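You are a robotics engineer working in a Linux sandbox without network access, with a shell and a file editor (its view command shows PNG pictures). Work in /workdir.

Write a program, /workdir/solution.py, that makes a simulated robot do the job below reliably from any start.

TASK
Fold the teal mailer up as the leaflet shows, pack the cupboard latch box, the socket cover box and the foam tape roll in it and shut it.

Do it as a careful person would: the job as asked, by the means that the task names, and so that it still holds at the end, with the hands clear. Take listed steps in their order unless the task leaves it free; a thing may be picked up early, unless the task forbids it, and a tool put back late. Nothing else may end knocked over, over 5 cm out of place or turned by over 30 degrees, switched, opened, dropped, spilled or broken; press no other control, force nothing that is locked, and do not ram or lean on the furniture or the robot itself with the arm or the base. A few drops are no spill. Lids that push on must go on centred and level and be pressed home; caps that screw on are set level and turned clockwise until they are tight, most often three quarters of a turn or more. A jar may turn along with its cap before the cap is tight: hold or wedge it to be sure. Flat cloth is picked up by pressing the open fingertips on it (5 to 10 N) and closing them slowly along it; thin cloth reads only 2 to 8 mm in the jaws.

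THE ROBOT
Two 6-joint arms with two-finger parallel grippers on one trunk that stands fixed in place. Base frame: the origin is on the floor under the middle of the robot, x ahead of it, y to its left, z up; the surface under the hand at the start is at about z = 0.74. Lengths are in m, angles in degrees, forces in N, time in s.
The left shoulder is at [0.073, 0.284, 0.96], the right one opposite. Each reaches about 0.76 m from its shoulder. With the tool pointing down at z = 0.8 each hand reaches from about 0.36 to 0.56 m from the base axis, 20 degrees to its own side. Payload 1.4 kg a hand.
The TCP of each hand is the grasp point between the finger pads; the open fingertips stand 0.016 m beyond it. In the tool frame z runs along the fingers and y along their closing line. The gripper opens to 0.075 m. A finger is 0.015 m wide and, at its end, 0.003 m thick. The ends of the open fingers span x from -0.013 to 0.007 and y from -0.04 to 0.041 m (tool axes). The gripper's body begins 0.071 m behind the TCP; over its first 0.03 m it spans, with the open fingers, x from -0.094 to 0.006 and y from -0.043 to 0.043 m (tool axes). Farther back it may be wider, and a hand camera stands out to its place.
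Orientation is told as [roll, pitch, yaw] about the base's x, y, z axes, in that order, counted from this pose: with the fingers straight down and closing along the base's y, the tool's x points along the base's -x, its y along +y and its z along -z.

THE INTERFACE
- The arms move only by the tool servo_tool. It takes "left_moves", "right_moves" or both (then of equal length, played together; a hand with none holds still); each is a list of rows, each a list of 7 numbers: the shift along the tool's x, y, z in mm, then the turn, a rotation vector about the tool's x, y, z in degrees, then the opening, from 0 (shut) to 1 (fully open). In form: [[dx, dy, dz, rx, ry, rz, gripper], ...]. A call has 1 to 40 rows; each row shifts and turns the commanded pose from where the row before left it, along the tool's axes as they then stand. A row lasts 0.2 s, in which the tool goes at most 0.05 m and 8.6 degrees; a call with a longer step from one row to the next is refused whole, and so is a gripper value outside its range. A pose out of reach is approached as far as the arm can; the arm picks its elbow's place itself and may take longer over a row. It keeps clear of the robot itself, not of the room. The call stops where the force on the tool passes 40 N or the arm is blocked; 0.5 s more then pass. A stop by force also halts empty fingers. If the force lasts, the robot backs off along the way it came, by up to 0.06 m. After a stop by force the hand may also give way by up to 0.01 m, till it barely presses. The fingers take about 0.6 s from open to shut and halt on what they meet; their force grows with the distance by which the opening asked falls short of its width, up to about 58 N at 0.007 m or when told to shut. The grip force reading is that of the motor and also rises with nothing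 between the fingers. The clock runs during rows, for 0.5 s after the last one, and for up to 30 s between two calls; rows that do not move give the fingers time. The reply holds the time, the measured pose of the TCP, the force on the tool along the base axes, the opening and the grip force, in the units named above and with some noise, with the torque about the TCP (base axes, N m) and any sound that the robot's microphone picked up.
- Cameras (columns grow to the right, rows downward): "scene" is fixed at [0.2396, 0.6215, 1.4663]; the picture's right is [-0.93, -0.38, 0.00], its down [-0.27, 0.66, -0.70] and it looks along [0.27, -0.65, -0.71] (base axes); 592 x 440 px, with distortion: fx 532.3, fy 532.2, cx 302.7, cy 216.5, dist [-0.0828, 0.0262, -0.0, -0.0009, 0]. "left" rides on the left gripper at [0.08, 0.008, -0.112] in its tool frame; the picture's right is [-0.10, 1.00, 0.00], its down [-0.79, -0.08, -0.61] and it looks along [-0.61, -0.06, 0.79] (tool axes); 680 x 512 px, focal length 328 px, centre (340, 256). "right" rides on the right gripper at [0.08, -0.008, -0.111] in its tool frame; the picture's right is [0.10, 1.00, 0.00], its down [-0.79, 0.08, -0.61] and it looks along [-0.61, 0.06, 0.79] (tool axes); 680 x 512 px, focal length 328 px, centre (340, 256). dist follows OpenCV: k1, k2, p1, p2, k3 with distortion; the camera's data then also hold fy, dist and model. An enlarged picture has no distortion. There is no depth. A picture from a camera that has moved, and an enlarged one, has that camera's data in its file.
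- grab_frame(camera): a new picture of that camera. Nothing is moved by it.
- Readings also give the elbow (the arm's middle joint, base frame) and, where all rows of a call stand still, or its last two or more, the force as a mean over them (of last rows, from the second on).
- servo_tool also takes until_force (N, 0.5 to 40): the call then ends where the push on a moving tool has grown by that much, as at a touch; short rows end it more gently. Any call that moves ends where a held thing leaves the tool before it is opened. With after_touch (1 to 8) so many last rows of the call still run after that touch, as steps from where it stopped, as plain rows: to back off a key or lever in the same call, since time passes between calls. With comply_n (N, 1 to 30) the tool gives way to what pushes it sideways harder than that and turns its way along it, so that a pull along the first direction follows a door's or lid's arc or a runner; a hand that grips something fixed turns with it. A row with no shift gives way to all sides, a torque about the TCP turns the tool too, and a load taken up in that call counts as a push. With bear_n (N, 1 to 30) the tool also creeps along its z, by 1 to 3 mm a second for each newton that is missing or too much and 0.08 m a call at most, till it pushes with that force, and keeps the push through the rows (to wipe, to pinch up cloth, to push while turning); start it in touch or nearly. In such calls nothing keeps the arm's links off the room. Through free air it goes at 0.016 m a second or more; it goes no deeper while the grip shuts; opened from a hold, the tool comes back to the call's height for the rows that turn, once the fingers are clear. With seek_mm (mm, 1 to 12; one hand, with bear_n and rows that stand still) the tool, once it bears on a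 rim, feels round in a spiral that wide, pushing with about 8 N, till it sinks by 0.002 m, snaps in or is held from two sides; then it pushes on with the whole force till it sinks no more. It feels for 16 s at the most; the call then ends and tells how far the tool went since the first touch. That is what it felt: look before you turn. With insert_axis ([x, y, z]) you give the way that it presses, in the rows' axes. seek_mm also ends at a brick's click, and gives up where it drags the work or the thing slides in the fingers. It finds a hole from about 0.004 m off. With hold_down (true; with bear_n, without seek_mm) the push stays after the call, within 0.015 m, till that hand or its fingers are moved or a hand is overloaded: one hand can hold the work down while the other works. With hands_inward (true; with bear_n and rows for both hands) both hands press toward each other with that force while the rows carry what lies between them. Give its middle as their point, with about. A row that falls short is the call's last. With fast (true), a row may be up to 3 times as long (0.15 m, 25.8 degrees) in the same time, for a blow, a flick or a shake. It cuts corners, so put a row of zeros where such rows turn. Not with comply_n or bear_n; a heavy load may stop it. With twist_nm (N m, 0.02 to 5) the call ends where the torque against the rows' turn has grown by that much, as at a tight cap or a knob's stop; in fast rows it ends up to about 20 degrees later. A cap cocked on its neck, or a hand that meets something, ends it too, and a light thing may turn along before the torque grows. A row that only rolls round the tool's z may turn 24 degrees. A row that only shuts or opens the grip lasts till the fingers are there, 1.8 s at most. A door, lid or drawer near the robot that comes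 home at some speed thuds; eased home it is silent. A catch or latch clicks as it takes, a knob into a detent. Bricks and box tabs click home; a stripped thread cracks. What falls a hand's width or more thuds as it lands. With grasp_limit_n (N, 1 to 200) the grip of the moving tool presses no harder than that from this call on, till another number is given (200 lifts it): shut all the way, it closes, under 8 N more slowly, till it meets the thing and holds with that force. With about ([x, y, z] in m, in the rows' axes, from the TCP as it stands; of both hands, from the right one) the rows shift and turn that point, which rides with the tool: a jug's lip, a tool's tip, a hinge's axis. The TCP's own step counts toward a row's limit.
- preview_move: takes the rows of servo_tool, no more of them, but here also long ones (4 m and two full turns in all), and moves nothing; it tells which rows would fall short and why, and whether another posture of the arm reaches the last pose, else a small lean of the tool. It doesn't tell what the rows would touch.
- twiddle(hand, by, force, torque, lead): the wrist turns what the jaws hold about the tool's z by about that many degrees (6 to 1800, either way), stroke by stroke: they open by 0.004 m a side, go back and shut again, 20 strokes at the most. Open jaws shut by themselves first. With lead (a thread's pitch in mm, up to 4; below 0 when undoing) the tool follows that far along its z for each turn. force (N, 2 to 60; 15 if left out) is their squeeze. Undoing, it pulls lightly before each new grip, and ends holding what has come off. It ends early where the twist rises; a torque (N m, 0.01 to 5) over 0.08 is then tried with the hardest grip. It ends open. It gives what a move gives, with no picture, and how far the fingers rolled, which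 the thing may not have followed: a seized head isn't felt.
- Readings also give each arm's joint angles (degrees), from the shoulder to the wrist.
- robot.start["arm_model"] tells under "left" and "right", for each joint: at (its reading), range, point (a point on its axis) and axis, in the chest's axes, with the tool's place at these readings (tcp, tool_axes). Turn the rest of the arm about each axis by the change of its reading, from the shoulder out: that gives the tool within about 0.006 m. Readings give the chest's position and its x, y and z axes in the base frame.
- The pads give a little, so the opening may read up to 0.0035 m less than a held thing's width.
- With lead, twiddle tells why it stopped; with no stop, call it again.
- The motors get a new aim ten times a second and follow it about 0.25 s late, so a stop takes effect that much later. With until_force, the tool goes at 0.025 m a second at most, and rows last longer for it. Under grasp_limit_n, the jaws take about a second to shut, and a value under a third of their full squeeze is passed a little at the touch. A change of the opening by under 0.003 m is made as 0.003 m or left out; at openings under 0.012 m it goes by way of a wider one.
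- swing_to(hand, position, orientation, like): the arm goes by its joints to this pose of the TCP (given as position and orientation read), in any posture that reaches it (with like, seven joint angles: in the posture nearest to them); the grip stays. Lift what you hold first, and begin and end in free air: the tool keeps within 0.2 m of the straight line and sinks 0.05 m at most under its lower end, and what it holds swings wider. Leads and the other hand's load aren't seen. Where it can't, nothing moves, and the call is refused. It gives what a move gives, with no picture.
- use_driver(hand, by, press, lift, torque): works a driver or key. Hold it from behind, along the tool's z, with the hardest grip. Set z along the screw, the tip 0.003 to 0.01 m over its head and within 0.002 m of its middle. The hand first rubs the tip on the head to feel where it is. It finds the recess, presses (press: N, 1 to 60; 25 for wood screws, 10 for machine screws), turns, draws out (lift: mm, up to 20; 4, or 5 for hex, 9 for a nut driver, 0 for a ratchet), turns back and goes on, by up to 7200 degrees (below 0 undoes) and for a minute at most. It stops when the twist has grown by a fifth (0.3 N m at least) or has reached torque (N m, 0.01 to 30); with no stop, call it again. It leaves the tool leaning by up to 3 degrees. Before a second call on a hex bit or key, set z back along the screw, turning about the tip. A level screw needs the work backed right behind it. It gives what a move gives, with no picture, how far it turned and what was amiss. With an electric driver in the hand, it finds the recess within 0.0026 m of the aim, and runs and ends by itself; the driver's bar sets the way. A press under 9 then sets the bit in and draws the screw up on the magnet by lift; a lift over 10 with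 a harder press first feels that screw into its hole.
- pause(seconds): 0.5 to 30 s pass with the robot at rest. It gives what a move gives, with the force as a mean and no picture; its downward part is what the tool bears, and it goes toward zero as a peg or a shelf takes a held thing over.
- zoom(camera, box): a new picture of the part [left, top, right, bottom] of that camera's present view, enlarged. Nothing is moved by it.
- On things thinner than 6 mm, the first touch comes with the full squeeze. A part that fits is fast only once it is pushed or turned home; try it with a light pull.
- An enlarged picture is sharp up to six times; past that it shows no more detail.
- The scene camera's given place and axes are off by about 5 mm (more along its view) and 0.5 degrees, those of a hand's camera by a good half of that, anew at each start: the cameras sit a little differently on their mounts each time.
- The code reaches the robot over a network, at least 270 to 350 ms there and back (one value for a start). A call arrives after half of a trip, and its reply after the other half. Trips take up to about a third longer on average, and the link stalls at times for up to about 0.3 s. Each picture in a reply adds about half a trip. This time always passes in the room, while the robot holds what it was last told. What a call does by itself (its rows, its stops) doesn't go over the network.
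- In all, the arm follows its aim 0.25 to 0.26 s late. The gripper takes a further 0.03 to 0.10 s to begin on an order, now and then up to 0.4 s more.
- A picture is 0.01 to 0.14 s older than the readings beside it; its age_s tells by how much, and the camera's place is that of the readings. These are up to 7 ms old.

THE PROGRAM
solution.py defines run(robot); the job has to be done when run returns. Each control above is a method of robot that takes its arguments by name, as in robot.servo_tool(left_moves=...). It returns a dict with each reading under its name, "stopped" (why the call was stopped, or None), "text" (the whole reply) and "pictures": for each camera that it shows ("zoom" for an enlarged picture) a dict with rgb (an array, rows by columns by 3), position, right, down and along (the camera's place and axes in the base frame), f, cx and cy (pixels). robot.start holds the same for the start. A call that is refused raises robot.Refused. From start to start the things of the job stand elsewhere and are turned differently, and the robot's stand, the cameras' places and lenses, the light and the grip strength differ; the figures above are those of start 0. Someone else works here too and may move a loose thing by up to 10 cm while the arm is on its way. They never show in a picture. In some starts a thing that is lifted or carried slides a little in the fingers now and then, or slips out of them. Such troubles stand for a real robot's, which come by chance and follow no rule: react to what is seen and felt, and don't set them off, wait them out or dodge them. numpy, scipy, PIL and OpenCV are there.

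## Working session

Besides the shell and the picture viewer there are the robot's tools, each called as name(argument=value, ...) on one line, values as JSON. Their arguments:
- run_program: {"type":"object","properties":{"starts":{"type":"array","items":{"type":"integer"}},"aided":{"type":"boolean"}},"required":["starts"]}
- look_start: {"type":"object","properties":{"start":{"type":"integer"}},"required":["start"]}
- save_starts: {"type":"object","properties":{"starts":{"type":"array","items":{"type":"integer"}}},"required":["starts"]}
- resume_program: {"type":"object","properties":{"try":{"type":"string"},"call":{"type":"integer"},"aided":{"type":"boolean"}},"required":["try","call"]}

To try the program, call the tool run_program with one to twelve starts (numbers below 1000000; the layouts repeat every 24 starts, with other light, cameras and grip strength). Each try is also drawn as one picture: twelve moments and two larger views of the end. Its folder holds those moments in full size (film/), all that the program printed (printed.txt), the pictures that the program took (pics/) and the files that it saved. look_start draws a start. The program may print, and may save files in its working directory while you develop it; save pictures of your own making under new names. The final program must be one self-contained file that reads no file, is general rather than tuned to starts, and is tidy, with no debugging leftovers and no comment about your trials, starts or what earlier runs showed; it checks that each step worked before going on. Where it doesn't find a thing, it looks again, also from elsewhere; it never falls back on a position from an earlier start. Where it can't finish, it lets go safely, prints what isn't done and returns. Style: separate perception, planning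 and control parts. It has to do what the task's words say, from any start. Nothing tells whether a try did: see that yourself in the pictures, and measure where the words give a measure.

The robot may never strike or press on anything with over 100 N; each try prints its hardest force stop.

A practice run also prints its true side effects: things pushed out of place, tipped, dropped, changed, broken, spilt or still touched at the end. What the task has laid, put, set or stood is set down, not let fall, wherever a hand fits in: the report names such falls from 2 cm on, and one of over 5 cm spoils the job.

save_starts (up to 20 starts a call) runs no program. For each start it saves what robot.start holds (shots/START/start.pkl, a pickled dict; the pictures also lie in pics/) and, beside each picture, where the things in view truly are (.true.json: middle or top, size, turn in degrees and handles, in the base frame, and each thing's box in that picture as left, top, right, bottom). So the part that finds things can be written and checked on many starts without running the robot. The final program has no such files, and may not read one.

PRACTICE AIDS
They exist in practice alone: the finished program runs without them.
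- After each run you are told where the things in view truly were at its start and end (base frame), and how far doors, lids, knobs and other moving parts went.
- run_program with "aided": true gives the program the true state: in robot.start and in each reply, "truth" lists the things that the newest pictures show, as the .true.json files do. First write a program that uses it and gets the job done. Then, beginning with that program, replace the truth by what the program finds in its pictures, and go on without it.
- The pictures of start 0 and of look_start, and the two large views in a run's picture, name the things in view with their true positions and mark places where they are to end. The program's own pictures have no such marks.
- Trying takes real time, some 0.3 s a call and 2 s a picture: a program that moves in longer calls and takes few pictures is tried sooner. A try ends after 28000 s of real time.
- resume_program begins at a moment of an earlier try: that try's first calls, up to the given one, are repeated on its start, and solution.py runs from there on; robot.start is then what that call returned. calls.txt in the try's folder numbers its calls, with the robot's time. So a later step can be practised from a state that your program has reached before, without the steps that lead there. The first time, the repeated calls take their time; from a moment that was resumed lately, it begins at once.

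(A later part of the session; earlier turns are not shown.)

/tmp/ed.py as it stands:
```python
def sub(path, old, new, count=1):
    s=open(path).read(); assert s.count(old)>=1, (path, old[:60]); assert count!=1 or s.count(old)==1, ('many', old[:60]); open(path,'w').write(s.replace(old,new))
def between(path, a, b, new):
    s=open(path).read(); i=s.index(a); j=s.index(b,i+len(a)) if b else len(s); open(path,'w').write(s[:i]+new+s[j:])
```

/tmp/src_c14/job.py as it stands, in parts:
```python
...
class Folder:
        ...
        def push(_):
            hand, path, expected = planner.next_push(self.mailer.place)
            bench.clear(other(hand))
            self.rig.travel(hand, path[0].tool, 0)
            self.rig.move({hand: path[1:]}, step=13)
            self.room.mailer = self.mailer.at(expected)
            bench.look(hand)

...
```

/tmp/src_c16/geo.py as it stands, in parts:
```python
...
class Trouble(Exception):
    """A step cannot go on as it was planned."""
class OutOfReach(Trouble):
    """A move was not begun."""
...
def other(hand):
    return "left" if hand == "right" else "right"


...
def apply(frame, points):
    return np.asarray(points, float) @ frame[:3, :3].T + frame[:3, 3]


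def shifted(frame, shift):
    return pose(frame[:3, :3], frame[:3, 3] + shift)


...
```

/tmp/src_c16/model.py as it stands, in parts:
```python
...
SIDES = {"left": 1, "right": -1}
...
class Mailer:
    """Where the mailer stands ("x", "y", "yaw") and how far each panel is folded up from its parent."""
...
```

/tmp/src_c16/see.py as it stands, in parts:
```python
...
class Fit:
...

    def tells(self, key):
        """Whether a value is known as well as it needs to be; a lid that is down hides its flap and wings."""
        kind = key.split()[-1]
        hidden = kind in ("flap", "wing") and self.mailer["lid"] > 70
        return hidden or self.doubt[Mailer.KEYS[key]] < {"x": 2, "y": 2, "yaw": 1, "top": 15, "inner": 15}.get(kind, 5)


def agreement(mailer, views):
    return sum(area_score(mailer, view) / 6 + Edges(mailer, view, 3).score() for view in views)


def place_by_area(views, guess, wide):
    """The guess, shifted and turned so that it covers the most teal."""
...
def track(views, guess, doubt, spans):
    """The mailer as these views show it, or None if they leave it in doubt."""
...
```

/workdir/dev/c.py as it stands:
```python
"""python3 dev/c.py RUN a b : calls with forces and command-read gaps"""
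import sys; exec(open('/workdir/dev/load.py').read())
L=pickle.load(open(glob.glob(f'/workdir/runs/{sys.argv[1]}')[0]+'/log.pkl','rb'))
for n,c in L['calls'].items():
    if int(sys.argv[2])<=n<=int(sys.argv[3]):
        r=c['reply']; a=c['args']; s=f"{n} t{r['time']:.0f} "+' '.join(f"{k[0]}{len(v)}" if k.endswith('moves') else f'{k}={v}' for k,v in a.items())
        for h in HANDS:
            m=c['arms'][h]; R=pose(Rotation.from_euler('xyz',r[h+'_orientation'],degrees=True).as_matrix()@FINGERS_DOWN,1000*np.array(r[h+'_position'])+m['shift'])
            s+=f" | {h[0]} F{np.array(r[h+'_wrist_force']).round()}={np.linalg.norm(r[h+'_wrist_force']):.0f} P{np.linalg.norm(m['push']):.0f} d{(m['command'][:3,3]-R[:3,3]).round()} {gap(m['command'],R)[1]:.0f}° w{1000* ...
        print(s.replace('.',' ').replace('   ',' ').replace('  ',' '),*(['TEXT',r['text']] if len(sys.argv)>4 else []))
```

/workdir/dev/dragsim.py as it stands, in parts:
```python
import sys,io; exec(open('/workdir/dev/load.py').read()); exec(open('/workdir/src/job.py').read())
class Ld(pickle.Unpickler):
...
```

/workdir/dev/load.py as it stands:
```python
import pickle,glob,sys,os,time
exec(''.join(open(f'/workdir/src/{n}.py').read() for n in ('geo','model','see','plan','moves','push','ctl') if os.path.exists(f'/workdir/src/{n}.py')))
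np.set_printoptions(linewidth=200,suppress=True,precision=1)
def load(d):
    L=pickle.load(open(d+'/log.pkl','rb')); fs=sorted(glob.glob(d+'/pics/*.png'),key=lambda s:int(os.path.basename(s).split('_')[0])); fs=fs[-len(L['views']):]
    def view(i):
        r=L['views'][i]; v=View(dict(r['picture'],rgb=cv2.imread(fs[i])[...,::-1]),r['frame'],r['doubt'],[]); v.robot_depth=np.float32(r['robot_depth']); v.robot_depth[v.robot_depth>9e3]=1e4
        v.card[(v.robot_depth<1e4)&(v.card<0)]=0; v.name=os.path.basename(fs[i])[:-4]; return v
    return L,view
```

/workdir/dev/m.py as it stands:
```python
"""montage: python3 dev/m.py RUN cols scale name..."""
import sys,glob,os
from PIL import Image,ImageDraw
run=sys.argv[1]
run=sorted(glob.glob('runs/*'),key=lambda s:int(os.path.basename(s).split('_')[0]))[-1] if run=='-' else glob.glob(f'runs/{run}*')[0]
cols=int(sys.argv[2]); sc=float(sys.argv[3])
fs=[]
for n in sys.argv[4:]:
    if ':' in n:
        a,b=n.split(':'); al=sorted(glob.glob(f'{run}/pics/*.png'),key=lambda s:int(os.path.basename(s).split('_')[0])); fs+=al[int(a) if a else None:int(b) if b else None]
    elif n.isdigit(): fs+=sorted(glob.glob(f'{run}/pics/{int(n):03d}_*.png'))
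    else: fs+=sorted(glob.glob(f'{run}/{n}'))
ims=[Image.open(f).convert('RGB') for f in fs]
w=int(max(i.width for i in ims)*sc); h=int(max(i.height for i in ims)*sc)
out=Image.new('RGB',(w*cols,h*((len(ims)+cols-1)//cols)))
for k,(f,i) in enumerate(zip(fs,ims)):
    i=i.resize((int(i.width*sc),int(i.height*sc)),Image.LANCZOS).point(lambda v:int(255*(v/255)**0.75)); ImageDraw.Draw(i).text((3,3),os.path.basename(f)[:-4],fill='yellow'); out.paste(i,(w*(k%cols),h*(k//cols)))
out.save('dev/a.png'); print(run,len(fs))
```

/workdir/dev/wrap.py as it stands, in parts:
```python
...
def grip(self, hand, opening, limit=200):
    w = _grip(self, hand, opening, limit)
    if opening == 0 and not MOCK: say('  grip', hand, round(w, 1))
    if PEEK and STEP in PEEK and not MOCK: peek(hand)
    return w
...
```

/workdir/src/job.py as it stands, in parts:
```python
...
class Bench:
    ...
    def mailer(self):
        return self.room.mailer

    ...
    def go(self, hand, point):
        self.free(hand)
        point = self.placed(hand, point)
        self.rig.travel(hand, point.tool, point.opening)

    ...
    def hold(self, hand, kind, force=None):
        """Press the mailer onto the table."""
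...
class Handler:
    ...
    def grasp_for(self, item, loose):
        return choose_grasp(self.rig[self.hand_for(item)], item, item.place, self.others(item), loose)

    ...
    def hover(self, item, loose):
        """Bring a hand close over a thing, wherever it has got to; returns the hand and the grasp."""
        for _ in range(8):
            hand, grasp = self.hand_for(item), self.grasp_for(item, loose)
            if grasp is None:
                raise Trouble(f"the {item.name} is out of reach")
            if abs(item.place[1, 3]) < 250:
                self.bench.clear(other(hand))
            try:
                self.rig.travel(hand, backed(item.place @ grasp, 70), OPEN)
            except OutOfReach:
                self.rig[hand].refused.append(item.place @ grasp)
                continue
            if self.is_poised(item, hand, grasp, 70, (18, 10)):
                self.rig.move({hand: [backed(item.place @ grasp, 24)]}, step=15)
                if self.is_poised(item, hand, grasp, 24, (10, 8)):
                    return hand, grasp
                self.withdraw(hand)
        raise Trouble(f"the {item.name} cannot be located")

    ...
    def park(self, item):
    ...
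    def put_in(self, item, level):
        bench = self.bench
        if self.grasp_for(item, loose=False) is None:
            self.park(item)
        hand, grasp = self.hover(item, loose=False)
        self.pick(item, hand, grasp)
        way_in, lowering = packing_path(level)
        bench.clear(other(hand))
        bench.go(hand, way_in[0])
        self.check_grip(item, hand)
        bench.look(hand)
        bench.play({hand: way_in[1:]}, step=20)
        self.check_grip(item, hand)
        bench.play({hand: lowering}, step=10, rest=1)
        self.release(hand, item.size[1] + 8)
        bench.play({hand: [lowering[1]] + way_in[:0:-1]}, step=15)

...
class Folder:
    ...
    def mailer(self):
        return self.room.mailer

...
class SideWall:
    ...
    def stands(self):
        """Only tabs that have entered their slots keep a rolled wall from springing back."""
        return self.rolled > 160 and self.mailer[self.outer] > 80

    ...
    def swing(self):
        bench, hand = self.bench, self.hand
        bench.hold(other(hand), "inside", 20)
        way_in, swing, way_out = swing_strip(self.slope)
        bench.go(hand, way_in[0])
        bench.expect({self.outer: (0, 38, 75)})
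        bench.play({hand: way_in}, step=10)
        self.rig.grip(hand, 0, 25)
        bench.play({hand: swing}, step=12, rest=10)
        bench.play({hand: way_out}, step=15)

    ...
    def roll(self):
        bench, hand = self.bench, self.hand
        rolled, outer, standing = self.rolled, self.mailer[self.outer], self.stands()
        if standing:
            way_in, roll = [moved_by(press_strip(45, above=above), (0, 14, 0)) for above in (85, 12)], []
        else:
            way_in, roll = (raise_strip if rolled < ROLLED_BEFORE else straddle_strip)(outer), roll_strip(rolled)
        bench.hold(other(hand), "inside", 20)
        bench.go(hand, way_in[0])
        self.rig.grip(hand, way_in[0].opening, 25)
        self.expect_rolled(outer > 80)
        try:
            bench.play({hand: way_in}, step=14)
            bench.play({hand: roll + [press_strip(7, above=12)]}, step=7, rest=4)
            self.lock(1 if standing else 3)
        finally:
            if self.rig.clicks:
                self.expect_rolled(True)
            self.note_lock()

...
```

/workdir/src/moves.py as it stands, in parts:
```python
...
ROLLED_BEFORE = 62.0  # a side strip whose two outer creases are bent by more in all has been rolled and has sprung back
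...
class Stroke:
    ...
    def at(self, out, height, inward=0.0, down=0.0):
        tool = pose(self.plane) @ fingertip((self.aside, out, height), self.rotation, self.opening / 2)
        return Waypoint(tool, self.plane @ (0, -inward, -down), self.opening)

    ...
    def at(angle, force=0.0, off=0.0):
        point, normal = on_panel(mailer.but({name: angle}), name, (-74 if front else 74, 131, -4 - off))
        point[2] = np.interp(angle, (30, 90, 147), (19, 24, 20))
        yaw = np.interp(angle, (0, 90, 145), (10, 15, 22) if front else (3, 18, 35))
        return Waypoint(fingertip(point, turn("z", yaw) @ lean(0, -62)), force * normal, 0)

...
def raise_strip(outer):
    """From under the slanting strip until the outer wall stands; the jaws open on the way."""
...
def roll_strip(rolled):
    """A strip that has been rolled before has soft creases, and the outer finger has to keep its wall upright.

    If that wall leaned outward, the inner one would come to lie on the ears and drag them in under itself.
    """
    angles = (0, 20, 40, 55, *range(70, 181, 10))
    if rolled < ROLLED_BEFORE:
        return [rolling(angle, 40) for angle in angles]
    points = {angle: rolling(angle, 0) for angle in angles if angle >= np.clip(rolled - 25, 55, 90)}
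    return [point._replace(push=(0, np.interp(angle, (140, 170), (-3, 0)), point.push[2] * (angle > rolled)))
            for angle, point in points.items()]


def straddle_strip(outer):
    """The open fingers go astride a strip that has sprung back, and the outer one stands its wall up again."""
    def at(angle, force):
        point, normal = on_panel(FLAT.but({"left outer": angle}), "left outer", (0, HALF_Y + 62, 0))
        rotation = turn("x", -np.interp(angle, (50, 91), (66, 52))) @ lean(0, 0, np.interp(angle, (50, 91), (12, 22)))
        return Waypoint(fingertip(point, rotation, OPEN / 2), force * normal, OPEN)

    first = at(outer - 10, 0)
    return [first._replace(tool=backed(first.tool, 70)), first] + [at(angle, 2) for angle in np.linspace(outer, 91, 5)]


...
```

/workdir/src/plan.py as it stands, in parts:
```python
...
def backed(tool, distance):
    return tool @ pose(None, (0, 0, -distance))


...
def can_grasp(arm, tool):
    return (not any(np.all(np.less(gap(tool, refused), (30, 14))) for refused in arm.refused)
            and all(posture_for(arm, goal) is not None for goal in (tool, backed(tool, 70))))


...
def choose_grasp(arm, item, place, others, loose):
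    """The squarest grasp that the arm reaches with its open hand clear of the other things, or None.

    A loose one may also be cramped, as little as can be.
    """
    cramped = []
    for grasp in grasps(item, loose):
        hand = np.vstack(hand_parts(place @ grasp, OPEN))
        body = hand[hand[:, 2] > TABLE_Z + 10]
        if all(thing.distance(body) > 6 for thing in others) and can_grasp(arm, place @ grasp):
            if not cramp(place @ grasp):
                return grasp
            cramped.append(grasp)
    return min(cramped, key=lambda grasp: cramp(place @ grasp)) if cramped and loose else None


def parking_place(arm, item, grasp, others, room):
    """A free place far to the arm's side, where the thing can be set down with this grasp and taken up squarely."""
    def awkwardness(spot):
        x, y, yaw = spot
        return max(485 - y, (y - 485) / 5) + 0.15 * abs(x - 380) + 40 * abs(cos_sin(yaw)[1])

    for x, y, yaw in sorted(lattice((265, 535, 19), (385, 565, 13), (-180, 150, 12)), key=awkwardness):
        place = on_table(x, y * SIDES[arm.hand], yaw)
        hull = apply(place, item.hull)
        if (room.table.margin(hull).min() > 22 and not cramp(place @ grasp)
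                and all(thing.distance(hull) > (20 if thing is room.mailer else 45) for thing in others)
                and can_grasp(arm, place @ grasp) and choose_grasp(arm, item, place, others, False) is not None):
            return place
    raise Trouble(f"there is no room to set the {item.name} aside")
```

```bash
cd /workdir; python3 dev/m.py 082_start144 4 0.68 97:105; cp dev/a.png dev/b.png; python3 dev/c.py 082_start144 444 474 | cut -c1-150; python3 - <<'EOF'
import pickle
L=pickle.load(open('/workdir/runs/082_start144/log.pkl','rb')); l=L['looks'][36]; print({k:round(v) for k,v in l['truth'].items()}); print(l['estimate'].round()); print([(v['n'],v['time']) for v in L['views'][97:104]])
EOF
```

```text
runs/082_start144 8
445 t713 l17 | l F[-1 2 3 ]=4 P2 d[ 0 -2 0 ] 0° w60 | r F[-0 -1 22 ]=22 P20 d[-75 -51 -58 ] 19° w0
447 t720 l32 | l F[ 4 -3 -0 ]=5 P0 d[5 2 2 ] 1° w12 | r F[-2 -2 23 ]=23 P20 d[-76 -51 -58 ] 19° w0
449 t722 l1 grasp_limit_n=200 | l F[ 0 -0 -1 ]=1 P0 d[5 0 2 ] 1° w40 | r F[-1 -2 23 ]=23 P20 d[-76 -51 -58 ] 19° w0
451 t725 l8 | l F[ 4 -1 -3 ]=5 P0 d[-0 2 0 ] 0° w40 | r F[-2 -0 23 ]=23 P20 d[-76 -51 -58 ] 19° w0
455 t732 l19 | l F[-1 -0 3 ]=3 P0 d[ 1 -0 -3 ] 1° w40 | r F[-1 -1 22 ]=22 P20 d[-76 -51 -58 ] 19° w0
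458 t741 l32 | l F[-1 2 -3 ]=4 P0 d[0 0 4 ] 1° w40 | r F[-1 -1 22 ]=22 P20 d[-76 -51 -58 ] 19° w0
461 t747 l10 | l F[ 6 -2 -0 ]=6 P0 d[1 0 2 ] 0° w40 | r F[-2 -0 22 ]=22 P20 d[-76 -51 -58 ] 19° w0
464 t755 l24 | l F[-7 -3 1 ]=8 P0 d[ 1 -0 -1 ] 1° w75 | r F[-2 -2 24 ]=24 P20 d[-76 -51 -58 ] 19° w0
465 t756 l1 grasp_limit_n=25 | l F[-2 -1 1 ]=3 P0 d[ 1 0 -1 ] 1° w75 | r F[-2 -1 23 ]=23 P20 d[-76 -51 -58 ] 19° w0
467 t760 l13 | l F[1 3 3 ]=5 P2 d[-6 -0 -9 ] 2° w74 | r F[-2 -1 24 ]=24 P20 d[-76 -51 -58 ] 19° w0
469 t766 l23 | l F[-0 0 1 ]=1 P0 d[-6 6 -6 ] 2° w9 | r F[-1 -1 22 ]=23 P20 d[-76 -51 -58 ] 19° w0
471 t768 l1 grasp_limit_n=8 | l F[-0 0 1 ]=1 P0 d[-4 5 -6 ] 2° w4 | r F[-1 -1 23 ]=23 P20 d[-76 -51 -58 ] 19° w0
473 t772 l13 | l F[ 1 -1 -0 ]=1 P26 d[-107 59 -71 ] 27° w4 | r F[2 1 0 ]=2 P20 d[-87 -58 -66 ] 23° w0
{'right front ear': 96, 'right back ear': 93, 'front': 86, 'left top': 47, 'back': 85, 'left front ear': 90, 'right outer': 0, 'left inner': 65, 'left outer': 90, 'left back ear': 88, 'left wing': 0, 'right top': 0, 'lid': -2, 'x': 407, 'y': -2, 'yaw': 0}
[407.  -0.   0.  87.  85.  -1.  -0. 101.  98.  91.  59.  57.   1.  98.
  95.   0.   0.   0.   0.]
[(448, 720.3), (452, 724.7), (453, 724.7), (456, 732.1), (459, 741.2), (462, 746.9), (470, 766.1)]
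```

View /workdir/dev/b.png

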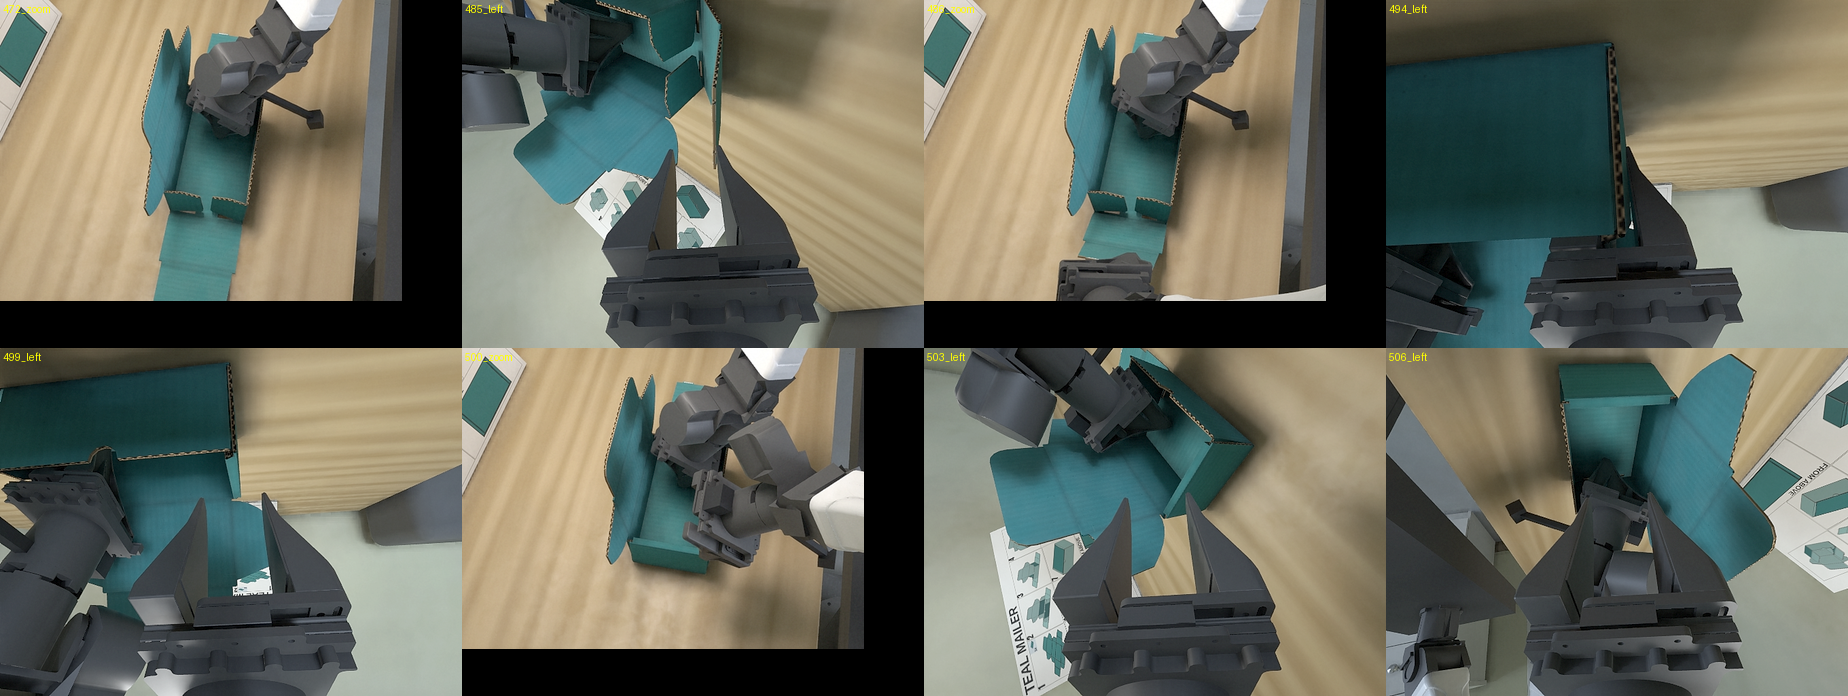

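```bash
cd /workdir; python3 - <<'EOF'
import pickle,glob,collections,numpy as np
W=collections.defaultdict(list)
for d in sorted(glob.glob('runs/082_*')+glob.glob('runs/076_*')):
    L=pickle.load(open(d+'/log.pkl','rb'))
    for n,c in L['calls'].items():
        a=c['args']
        for h in ('left','right'):
            m=a.get(h+'_moves')
            if m and len(m)==1 and a.get('grasp_limit_n') in (8,12,16,60) and abs(m[0][6]*75-3)<.1: W[a['grasp_limit_n']].append((round(1000*c['reply'][h+'_width'],1),d[5:],n))
for k,v in W.items(): print(k,len(v),sorted(v)[:7],max(v))
EOF
grep -n "covariance" src/*.py
python3 - <<'EOF'
exec(open('/tmp/ed.py').read())
import os; os.chdir('/workdir')
between('src/job.py','''        rolled, outer, standing = self.rolled''','''        bench.hold(other(hand), "inside", 20)
        bench.go(hand, way_in[0])
        self.rig.grip(hand, way_in[0]''','''        outer, standing, roll = self.mailer[self.outer], self.stands(), roll_strip(self.rolled)
        way_in = raise_strip(outer) if self.rolled < ROLLED_BEFORE else straddle_strip(outer)
''')
sub('src/moves.py','''point.push[2] * (angle > rolled)))''','''point.push[2] * (angle > min(rolled, 115))))''')
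sub('src/moves.py','''    return [point._replace(push=(0, np.interp(angle, (140, 170), (-3, 0)), point.push[2] * (angle > min(rolled, 115))))
            for angle, point in points.items()]''','''    met = min(rolled, 115)
    return [point._replace(push=(0, np.interp(angle, (140, 170), (-3, 0)), point.push[2] * (angle > met)))
            for angle, point in points.items()]''')
sub('src/moves.py','''    """The open fingers go astride a strip that has sprung back, and the outer one stands its wall up again."""''','''    """The open fingers go astride a strip that has sprung back, or may yet do so, and stand its outer wall up."""''')
sub('src/moves.py','''    first = at(outer - 10, 0)
    return [first._replace(tool=backed(first.tool, 70)), first] + [at(angle, 2) for angle in np.linspace(outer, 91, 5)]''','''    least = min(outer, 52)
    first = at(least - 10, 0)
    return [first._replace(tool=backed(first.tool, 70)), first] + [at(angle, 2) for angle in np.linspace(least, 91, 5)]''')
sub('src/job.py','''                raise Trouble(f"the {item.name} is out of reach")''','''                raise OutOfReach(f"the {item.name} is out of reach")''')
sub('src/job.py','''        if self.grasp_for(item, loose=False) is None:
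            self.park(item)
        hand, grasp = self.hover(item, loose=False)
''','''        try:
            hand, grasp = self.hover(item, loose=False)
        except OutOfReach:
            self.park(item)
            hand, grasp = self.hover(item, loose=False)
''')
sub('src/plan.py','''                and can_grasp(arm, place @ grasp) and choose_grasp(arm, item, place, others, False) is not None):
''','''                and can_grasp(arm, place @ grasp)
                and all(choose_grasp(arm, item, near, others, False) is not None for near in (farther, place))):
''')
sub('src/plan.py','''        hull = apply(place, item.hull)
''','''        hull, farther = apply(place, item.hull), shifted(place, (12, 8 * SIDES[arm.hand], 0))
''')
between('src/see.py','    def tells(self, key):','\n\ndef agreement','''    def tells(self, key):
        """Whether a value is known as well as it needs to be.

        A lid that is down hides its flap and wings, and of a side strip's two close creases only the sum matters.
        """
        kind = key.split()[-1]
        keys = [key.replace(kind, part) for part in ("top", "inner")] if kind in ("top", "inner") else [key]
        indices = [Mailer.KEYS[each] for each in keys]
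        doubt = np.sqrt(self.covariance[np.ix_(indices, indices)].sum())
        hidden = kind in ("flap", "wing") and self.mailer["lid"] > 70
        return hidden or doubt < {"x": 2, "y": 2, "yaw": 1, "top": 15, "inner": 15}.get(kind, 5)
''')
EOF
grep -n "\.doubt" src/*.py
cat > /tmp/t2.py <<'EOF'
exec(open('/workdir/dev/load.py').read())
from multiprocessing import Pool
def work(d):
    L,view=load(d); out=[]
    for l in L['looks']:
        K=[k for k in l['spans'] if k.endswith(('outer','top','inner'))]
        if len(K)<3: continue
        T=l['truth']; V=[view(i) for i in range(l['first'],l['last'])]
        for n in range(l['least'],len(V)+1):
            f=track(V[:n],Mailer(l['guess']),l['doubt'],l['spans'])
            if f: break
        s=lambda m:(round(m[K[0]]),round(m[K[1]]+m[K[2]]))
        out.append(f"{d[-3:]}{K[0][0]} T{s({k:T.get(k,-1) for k in K})} old{len(V)}{s(Mailer(l['estimate']))} new{n}{f and s(f.mailer)}")
    return out
with Pool(4) as p:
    for o in p.map(work,sorted(glob.glob('/workdir/runs/082_*'))): print(*o,sep=' | ')
EOF
time python3 /tmp/t2.py
```

```text
8 47 [(1.9, '082_start148', 476), (3.9, '082_start144', 481), (4.0, '082_start144', 471), (4.0, '082_start144', 476), (8.4, '082_start146', 524), (8.6, '076_start26', 509), (8.6, '076_start76', 470)] (13.5, '082_start144', 556)
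16 6 [(2.2, '082_start148', 482), (9.6, '082_start148', 559), (9.9, '082_start152', 590), (10.3, '082_start144', 562), (11.2, '082_start147', 529), (11.8, '076_start87', 565)] (11.8, '076_start87', 565)
60 7 [(8.5, '082_start144', 568), (8.9, '082_start144', 580), (9.0, '076_start87', 573), (9.1, '082_start152', 608), (9.3, '082_start148', 565), (9.4, '082_start147', 535), (9.4, '082_start152', 596)] (9.4, '082_start152', 596)
12 3 [(8.9, '082_start144', 577), (9.9, '082_start152', 605), (10.1, '082_start147', 544)] (10.1, '082_start147', 544)
src/see.py:221:        self.mailer, self.covariance = Mailer(state[:size]), np.linalg.inv(information)
src/see.py:222:        self.doubt = np.sqrt(np.diag(self.covariance)[:size])
src/see.py:334:    """Pose of a poorly known camera from its view of the flat blank, with its covariance; None if unsure."""
src/see.py:342:    return (fit.views[0].frame, fit.covariance[-6:, -6:]) if found > max(40, 0.6 * expected) else None
src/see.py:348:    A shot is: camera, its pose for given offsets and shift, its pose and covariance as located against the blank.
src/job.py:145:            fit = len(views) >= least and track(views, self.mailer, self.doubt(), self.spans)
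src/see.py:29:        self.frame, self.doubt = frame, np.repeat(doubt, 3).astype(float)
src/see.py:200:        stiffness = np.concatenate([doubt, *(view.doubt for view in views)]) ** -2.0
src/see.py:222:        self.doubt = np.sqrt(np.diag(self.covariance)[:size])
src/see.py:345:    view.doubt = np.repeat((30.0, 6.0), 3)


144l T(90, 112) old5(91, 116) new2(90, 133) | 144l T(21, 93) old3(22, 94) new3(22, 94) | 144l T(51, 112) old3(50, 112) new3(50, 112) | 144r T(90, 179) old2(91, 118) new2(91, 118)
145l T(50, 105) old2(51, 104) new2(51, 104) | 145r T(90, 179) old3(91, 190) new2(91, 113)
146l T(50, 96) old2(51, 95) new2(51, 95) | 146r T(50, 104) old2(51, 104) new2(51, 104)
147l T(90, 179) old2(90, 127) new2(90, 127) | 147r T(90, 179) old3(90, 134) new2(97, 125)
148l T(90, 135) old4(91, 132) new3(91, 142) | 148l T(19, 109) old3(20, 110) new3(20, 110) | 148r T(90, 179) old4(91, 138) new2(91, 113)
149l T(50, 107) old2(51, 106) new2(51, 106) | 149r T(90, 179) old4(91, 129) new2(97, 113)
150l T(90, 179) old3(91, 112) new2(91, 112) | 150r T(90, 179) old3(91, 127) new2(90, 124)
151l T(90, 179) old4(90, 121) new2(90, 113) | 151r T(50, 100) old2(50, 100) new2(50, 100)
152l T(90, 179) old3(91, 113) new3(91, 113) | 152r T(90, 179) old5(52, 110) new2(87, 116) | 152r T(90, 179) old3(89, 177) new3(89, 177) | 152r T(90, 179) old3(91, 187) new3(91, 187)
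153l T(90, 179) old4(90, 132) new2(90, 139) | 153r T(50, 102) old2(51, 101) new2(51, 101)
real	0m18.959s
user	0m36.201s
sys	0m0.332s
```

```bash
cd /workdir; ls; wc -l src/*; grep -n "doubt" src/*.py
```

```text
__pycache__
dev
pics
runs
shots
solution.py
src
src_old
start0
   295 src/ctl.py
   174 src/geo.py
   956 src/job.py
   173 src/model.py
   346 src/moves.py
   196 src/plan.py
   145 src/push.py
   470 src/see.py
  2755 total
src/ctl.py:288:        frame, doubt = camera_frame(picture), (1.5, 0.1)
src/ctl.py:292:            frame, doubt = arm.tool @ arm.camera, np.array([1.0, 0.25]) * (1 + np.linalg.norm(arm.push) / 6)
src/ctl.py:295:        return View(picture, frame @ self.mounts[camera], doubt, parts)
src/job.py:121:    def doubt(self):
src/job.py:145:            fit = len(views) >= least and track(views, self.mailer, self.doubt(), self.spans)
src/see.py:26:    """A picture with its camera's pose, the doubt about that (mm, degrees) and the robot's parts in the way."""
src/see.py:28:    def __init__(self, picture, frame, doubt, parts):
src/see.py:29:        self.frame, self.doubt = frame, np.repeat(doubt, 3).astype(float)
src/see.py:197:    def __init__(self, views, guess, doubt, start=None, reaches=(16, 10, 6, 4, 3, 3)):
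src/see.py:200:        stiffness = np.concatenate([doubt, *(view.doubt for view in views)]) ** -2.0
src/see.py:222:        self.doubt = np.sqrt(np.diag(self.covariance)[:size])
src/see.py:237:        doubt = np.sqrt(self.covariance[np.ix_(indices, indices)].sum())
src/see.py:239:        return hidden or doubt < {"x": 2, "y": 2, "yaw": 1, "top": 15, "inner": 15}.get(kind, 5)
src/see.py:258:def settle(views, guess, doubt, spans, start=None):
src/see.py:259:    """A fit in which the folds with a span have been searched all over it; in doubt the guess is preferred."""
src/see.py:263:    fit = Fit(views, guess, doubt, start, reaches=(16, 10, 6, 4))
src/see.py:270:    return Fit(views, guess, doubt, mailer, reaches=(10, 6, 4, 3, 3))
src/see.py:282:def track(views, guess, doubt, spans):
src/see.py:283:    """The mailer as these views show it, or None if they leave it in doubt."""
src/see.py:286:        fits.append(settle(views, guess.at(start.place), doubt, spans, start))
src/see.py:345:    view.doubt = np.repeat((30.0, 6.0), 3)
src/see.py:359:    doubts = [(0.6, 3, 4, 6, 0.5) if name == "scene" else (0.6, 3, 4, 2.5, 0.25) for name in cameras]
src/see.py:360:    doubt = np.r_[30, 30, 3, np.repeat(doubts, 3)]
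src/see.py:377:        return np.r_[(rows / (1 + (rows ** 2).mean(1, keepdims=True) / 2) ** 0.35).ravel(), values / doubt]
src/see.py:379:    values = least_squares(residuals, np.zeros(len(doubt)), x_scale=doubt, max_nfev=25).x
```

```bash
cd /workdir; grep -n "^class \|^def " src/job.py; sed -n '/^class SideWall/,/^class Closer/p' src/job.py
```

```text
6:class Survey:
93:def stay(*push):
98:class Bench:
317:class Handler:
491:class Folder:
663:class SideWall:
809:class Closer:
908:class Job:
955:def run(robot):
class SideWall:
    """One side wall goes up, and its top and inner wall are rolled in until their two tabs click into the slots."""

    def __init__(self, folder, hand):
        self.folder, self.bench, self.rig, self.hand, self.stays = folder, folder.bench, folder.rig, hand, False
        self.outer, self.top, self.inner = (f"{hand} {part}" for part in ("outer", "top", "inner"))

    @property
    def mailer(self):
        return self.bench.mailer

    @property
    def rolled(self):
        return self.mailer[self.top] + self.mailer[self.inner]

    @property
    def slope(self):
        """Of the strip's free edge over its hinge on the base."""
        _, out, height = on_panel(self.mailer, self.inner, (0, SIDES[self.hand] * STRIP_END, 0))[0]
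        return np.degrees(np.arctan2(height, abs(out) - HALF_Y))

    def stands(self):
        """Only tabs that have entered their slots keep a rolled wall from springing back."""
        return self.rolled > 160 and self.mailer[self.outer] > 80

    def locked(self):
        """Both tabs were heard, or the wall stood before it was pressed home once more and stands still."""
        return self.rig.clicks >= 2 or self.stays

    def lift(self, attempt):
        bench, hand = self.bench, self.hand
        way_in, lift, way_out = lift_strip((0, 12, -12)[attempt % 3])
        bench.hold(other(hand), "inside")
        bench.approach(hand, way_in[0])
        bench.play({hand: way_in}, step=20)
        bench.expect({self.outer: (0, 1, 30), self.inner: (0, 15, 30)})
        bench.play({hand: lift}, step=8, rest=10)
        bench.play({hand: way_out}, step=18)

    def swing(self):
        bench, hand = self.bench, self.hand
        bench.hold(other(hand), "inside", 20)
        way_in, swing, way_out = swing_strip(self.slope)
        bench.go(hand, way_in[0])
        bench.expect({self.outer: (0, 38, 75)})
        bench.play({hand: way_in}, step=10)
        self.rig.grip(hand, 0, 25)
        bench.play({hand: swing}, step=12, rest=10)
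        bench.play({hand: way_out}, step=15)

    def coax(self):
        """Tabs that drag on the base are eased over it by a light pinch that slides upward."""
        bench, hand, arm = self.bench, self.hand, self.rig[self.hand]
        for _ in range(3):
            if arm.width > 14 and not self.locked():
                self.rig.grip(hand, arm.width + 4)
                bench.play({hand: [press_strip(arm.opening, above=8)]}, step=6)
                self.rig.grip(hand, 6, 8)
                bench.play({hand: [press_strip(6, above=32)]}, step=4, rest=3)

    def press(self, opening, squeeze, force):
        self.rig.grip(self.hand, opening, squeeze)
        self.bench.play({self.hand: [press_strip(opening, force)]}, step=6, rest=4)

    def seat(self):
        """The jaws squeeze and give way under the palm until the tabs find their slots; a last press levels the top."""
        for opening, squeeze, force in ((3, 8, 26), (12, 8, 26), (3, 16, 26), (12, 16, 26), (3, 60, 26), (12, 60, 26),
                                        (12, 60, 0), (3, 12, 28), (3, 60, 28), (14, 60, 28)):
            if not self.locked():
                self.press(opening, squeeze, force)
        if self.locked():
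            self.press(12, 8, 24)
        self.bench.play({self.hand: [press_strip(self.rig[self.hand].opening)]})

    def lock(self, rounds):
        """The strip would spring back if it were let go, so after a stop the work goes on while the jaws are on it."""
        arm, holding = self.rig[self.hand], self.rig.pushes([other(self.hand)])
        for _ in range(rounds):
            try:
                self.coax()
                self.seat()
                if self.locked():
                    break
            except Stopped:
                if gap(arm.tool, self.bench.placed(self.hand, press_strip(arm.width)).tool)[0] > 36:
                    raise
                self.rig.take_up(holding)
        self.rig.grip(self.hand, 40)
        self.rig.move({self.hand: [backed(self.rig[self.hand].aim, 110)]}, step=15)

    def expect_rolled(self, held):
        """The strip stays rolled if a tab holds it, and springs half way back if none does."""
        outer, top, inner = (88, 85, 95) if held else (52, 48, 62)
        self.bench.expect({self.outer: (30, outer, 100), self.top: (10, top, 110), self.inner: (20, inner, 110)})

    def roll(self):
        bench, hand = self.bench, self.hand
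        outer, standing, roll = self.mailer[self.outer], self.stands(), roll_strip(self.rolled)
        way_in = raise_strip(outer) if self.rolled < ROLLED_BEFORE else straddle_strip(outer)
        bench.hold(other(hand), "inside", 20)
        bench.go(hand, way_in[0])
        self.rig.grip(hand, way_in[0].opening, 25)
        self.expect_rolled(outer > 80)
        try:
            bench.play({hand: way_in}, step=14)
            bench.play({hand: roll + [press_strip(7, above=12)]}, step=7, rest=4)
            self.lock(1 if standing else 3)
        finally:
            if self.rig.clicks:
                self.expect_rolled(True)
            self.note_lock()

    def make_way(self):
        """Ears that stand out and a lid whose wing leans over the side wall would stop the strip."""
        if self.mailer[self.outer] < 13 and self.rolled < 45:
            self.folder.fold_ears([self.hand])
            self.folder.straighten_walls(self.hand)
        back_is_locked = self.mailer[f"{other(self.hand)} outer"] > 80
        if back_is_locked and self.rolled < 160 and self.mailer["back"] + self.mailer["lid"] > 93.5:
            self.bench.hold(other(self.hand), "inside", 20)
            self.bench.lean_lid_back(self.hand, -4, 2)

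    def advance(self, attempt):
        """The next piece of work, as the strip stands."""
        self.bench.centre()
        self.make_way()
        stood = self.stands()
        if self.slope < 4 and self.rolled < ROLLED_BEFORE:
            self.lift(attempt)
        elif self.mailer[self.outer] < 28 and self.rolled < ROLLED_BEFORE:
            self.swing()
        else:
            self.roll()
        self.bench.look(self.hand)
        self.stays = stood and self.stands()

    def note_lock(self):
        if self.locked():
            self.bench.settle([self.outer, self.top, self.inner, f"{self.hand} front ear", f"{self.hand} back ear"])

    def make(self):
        self.bench.ensure(f"lock the {self.hand} side wall", self.locked, self.advance, tries=7)
        self.note_lock()
        self.rig.clicks = 0


class Closer:
```

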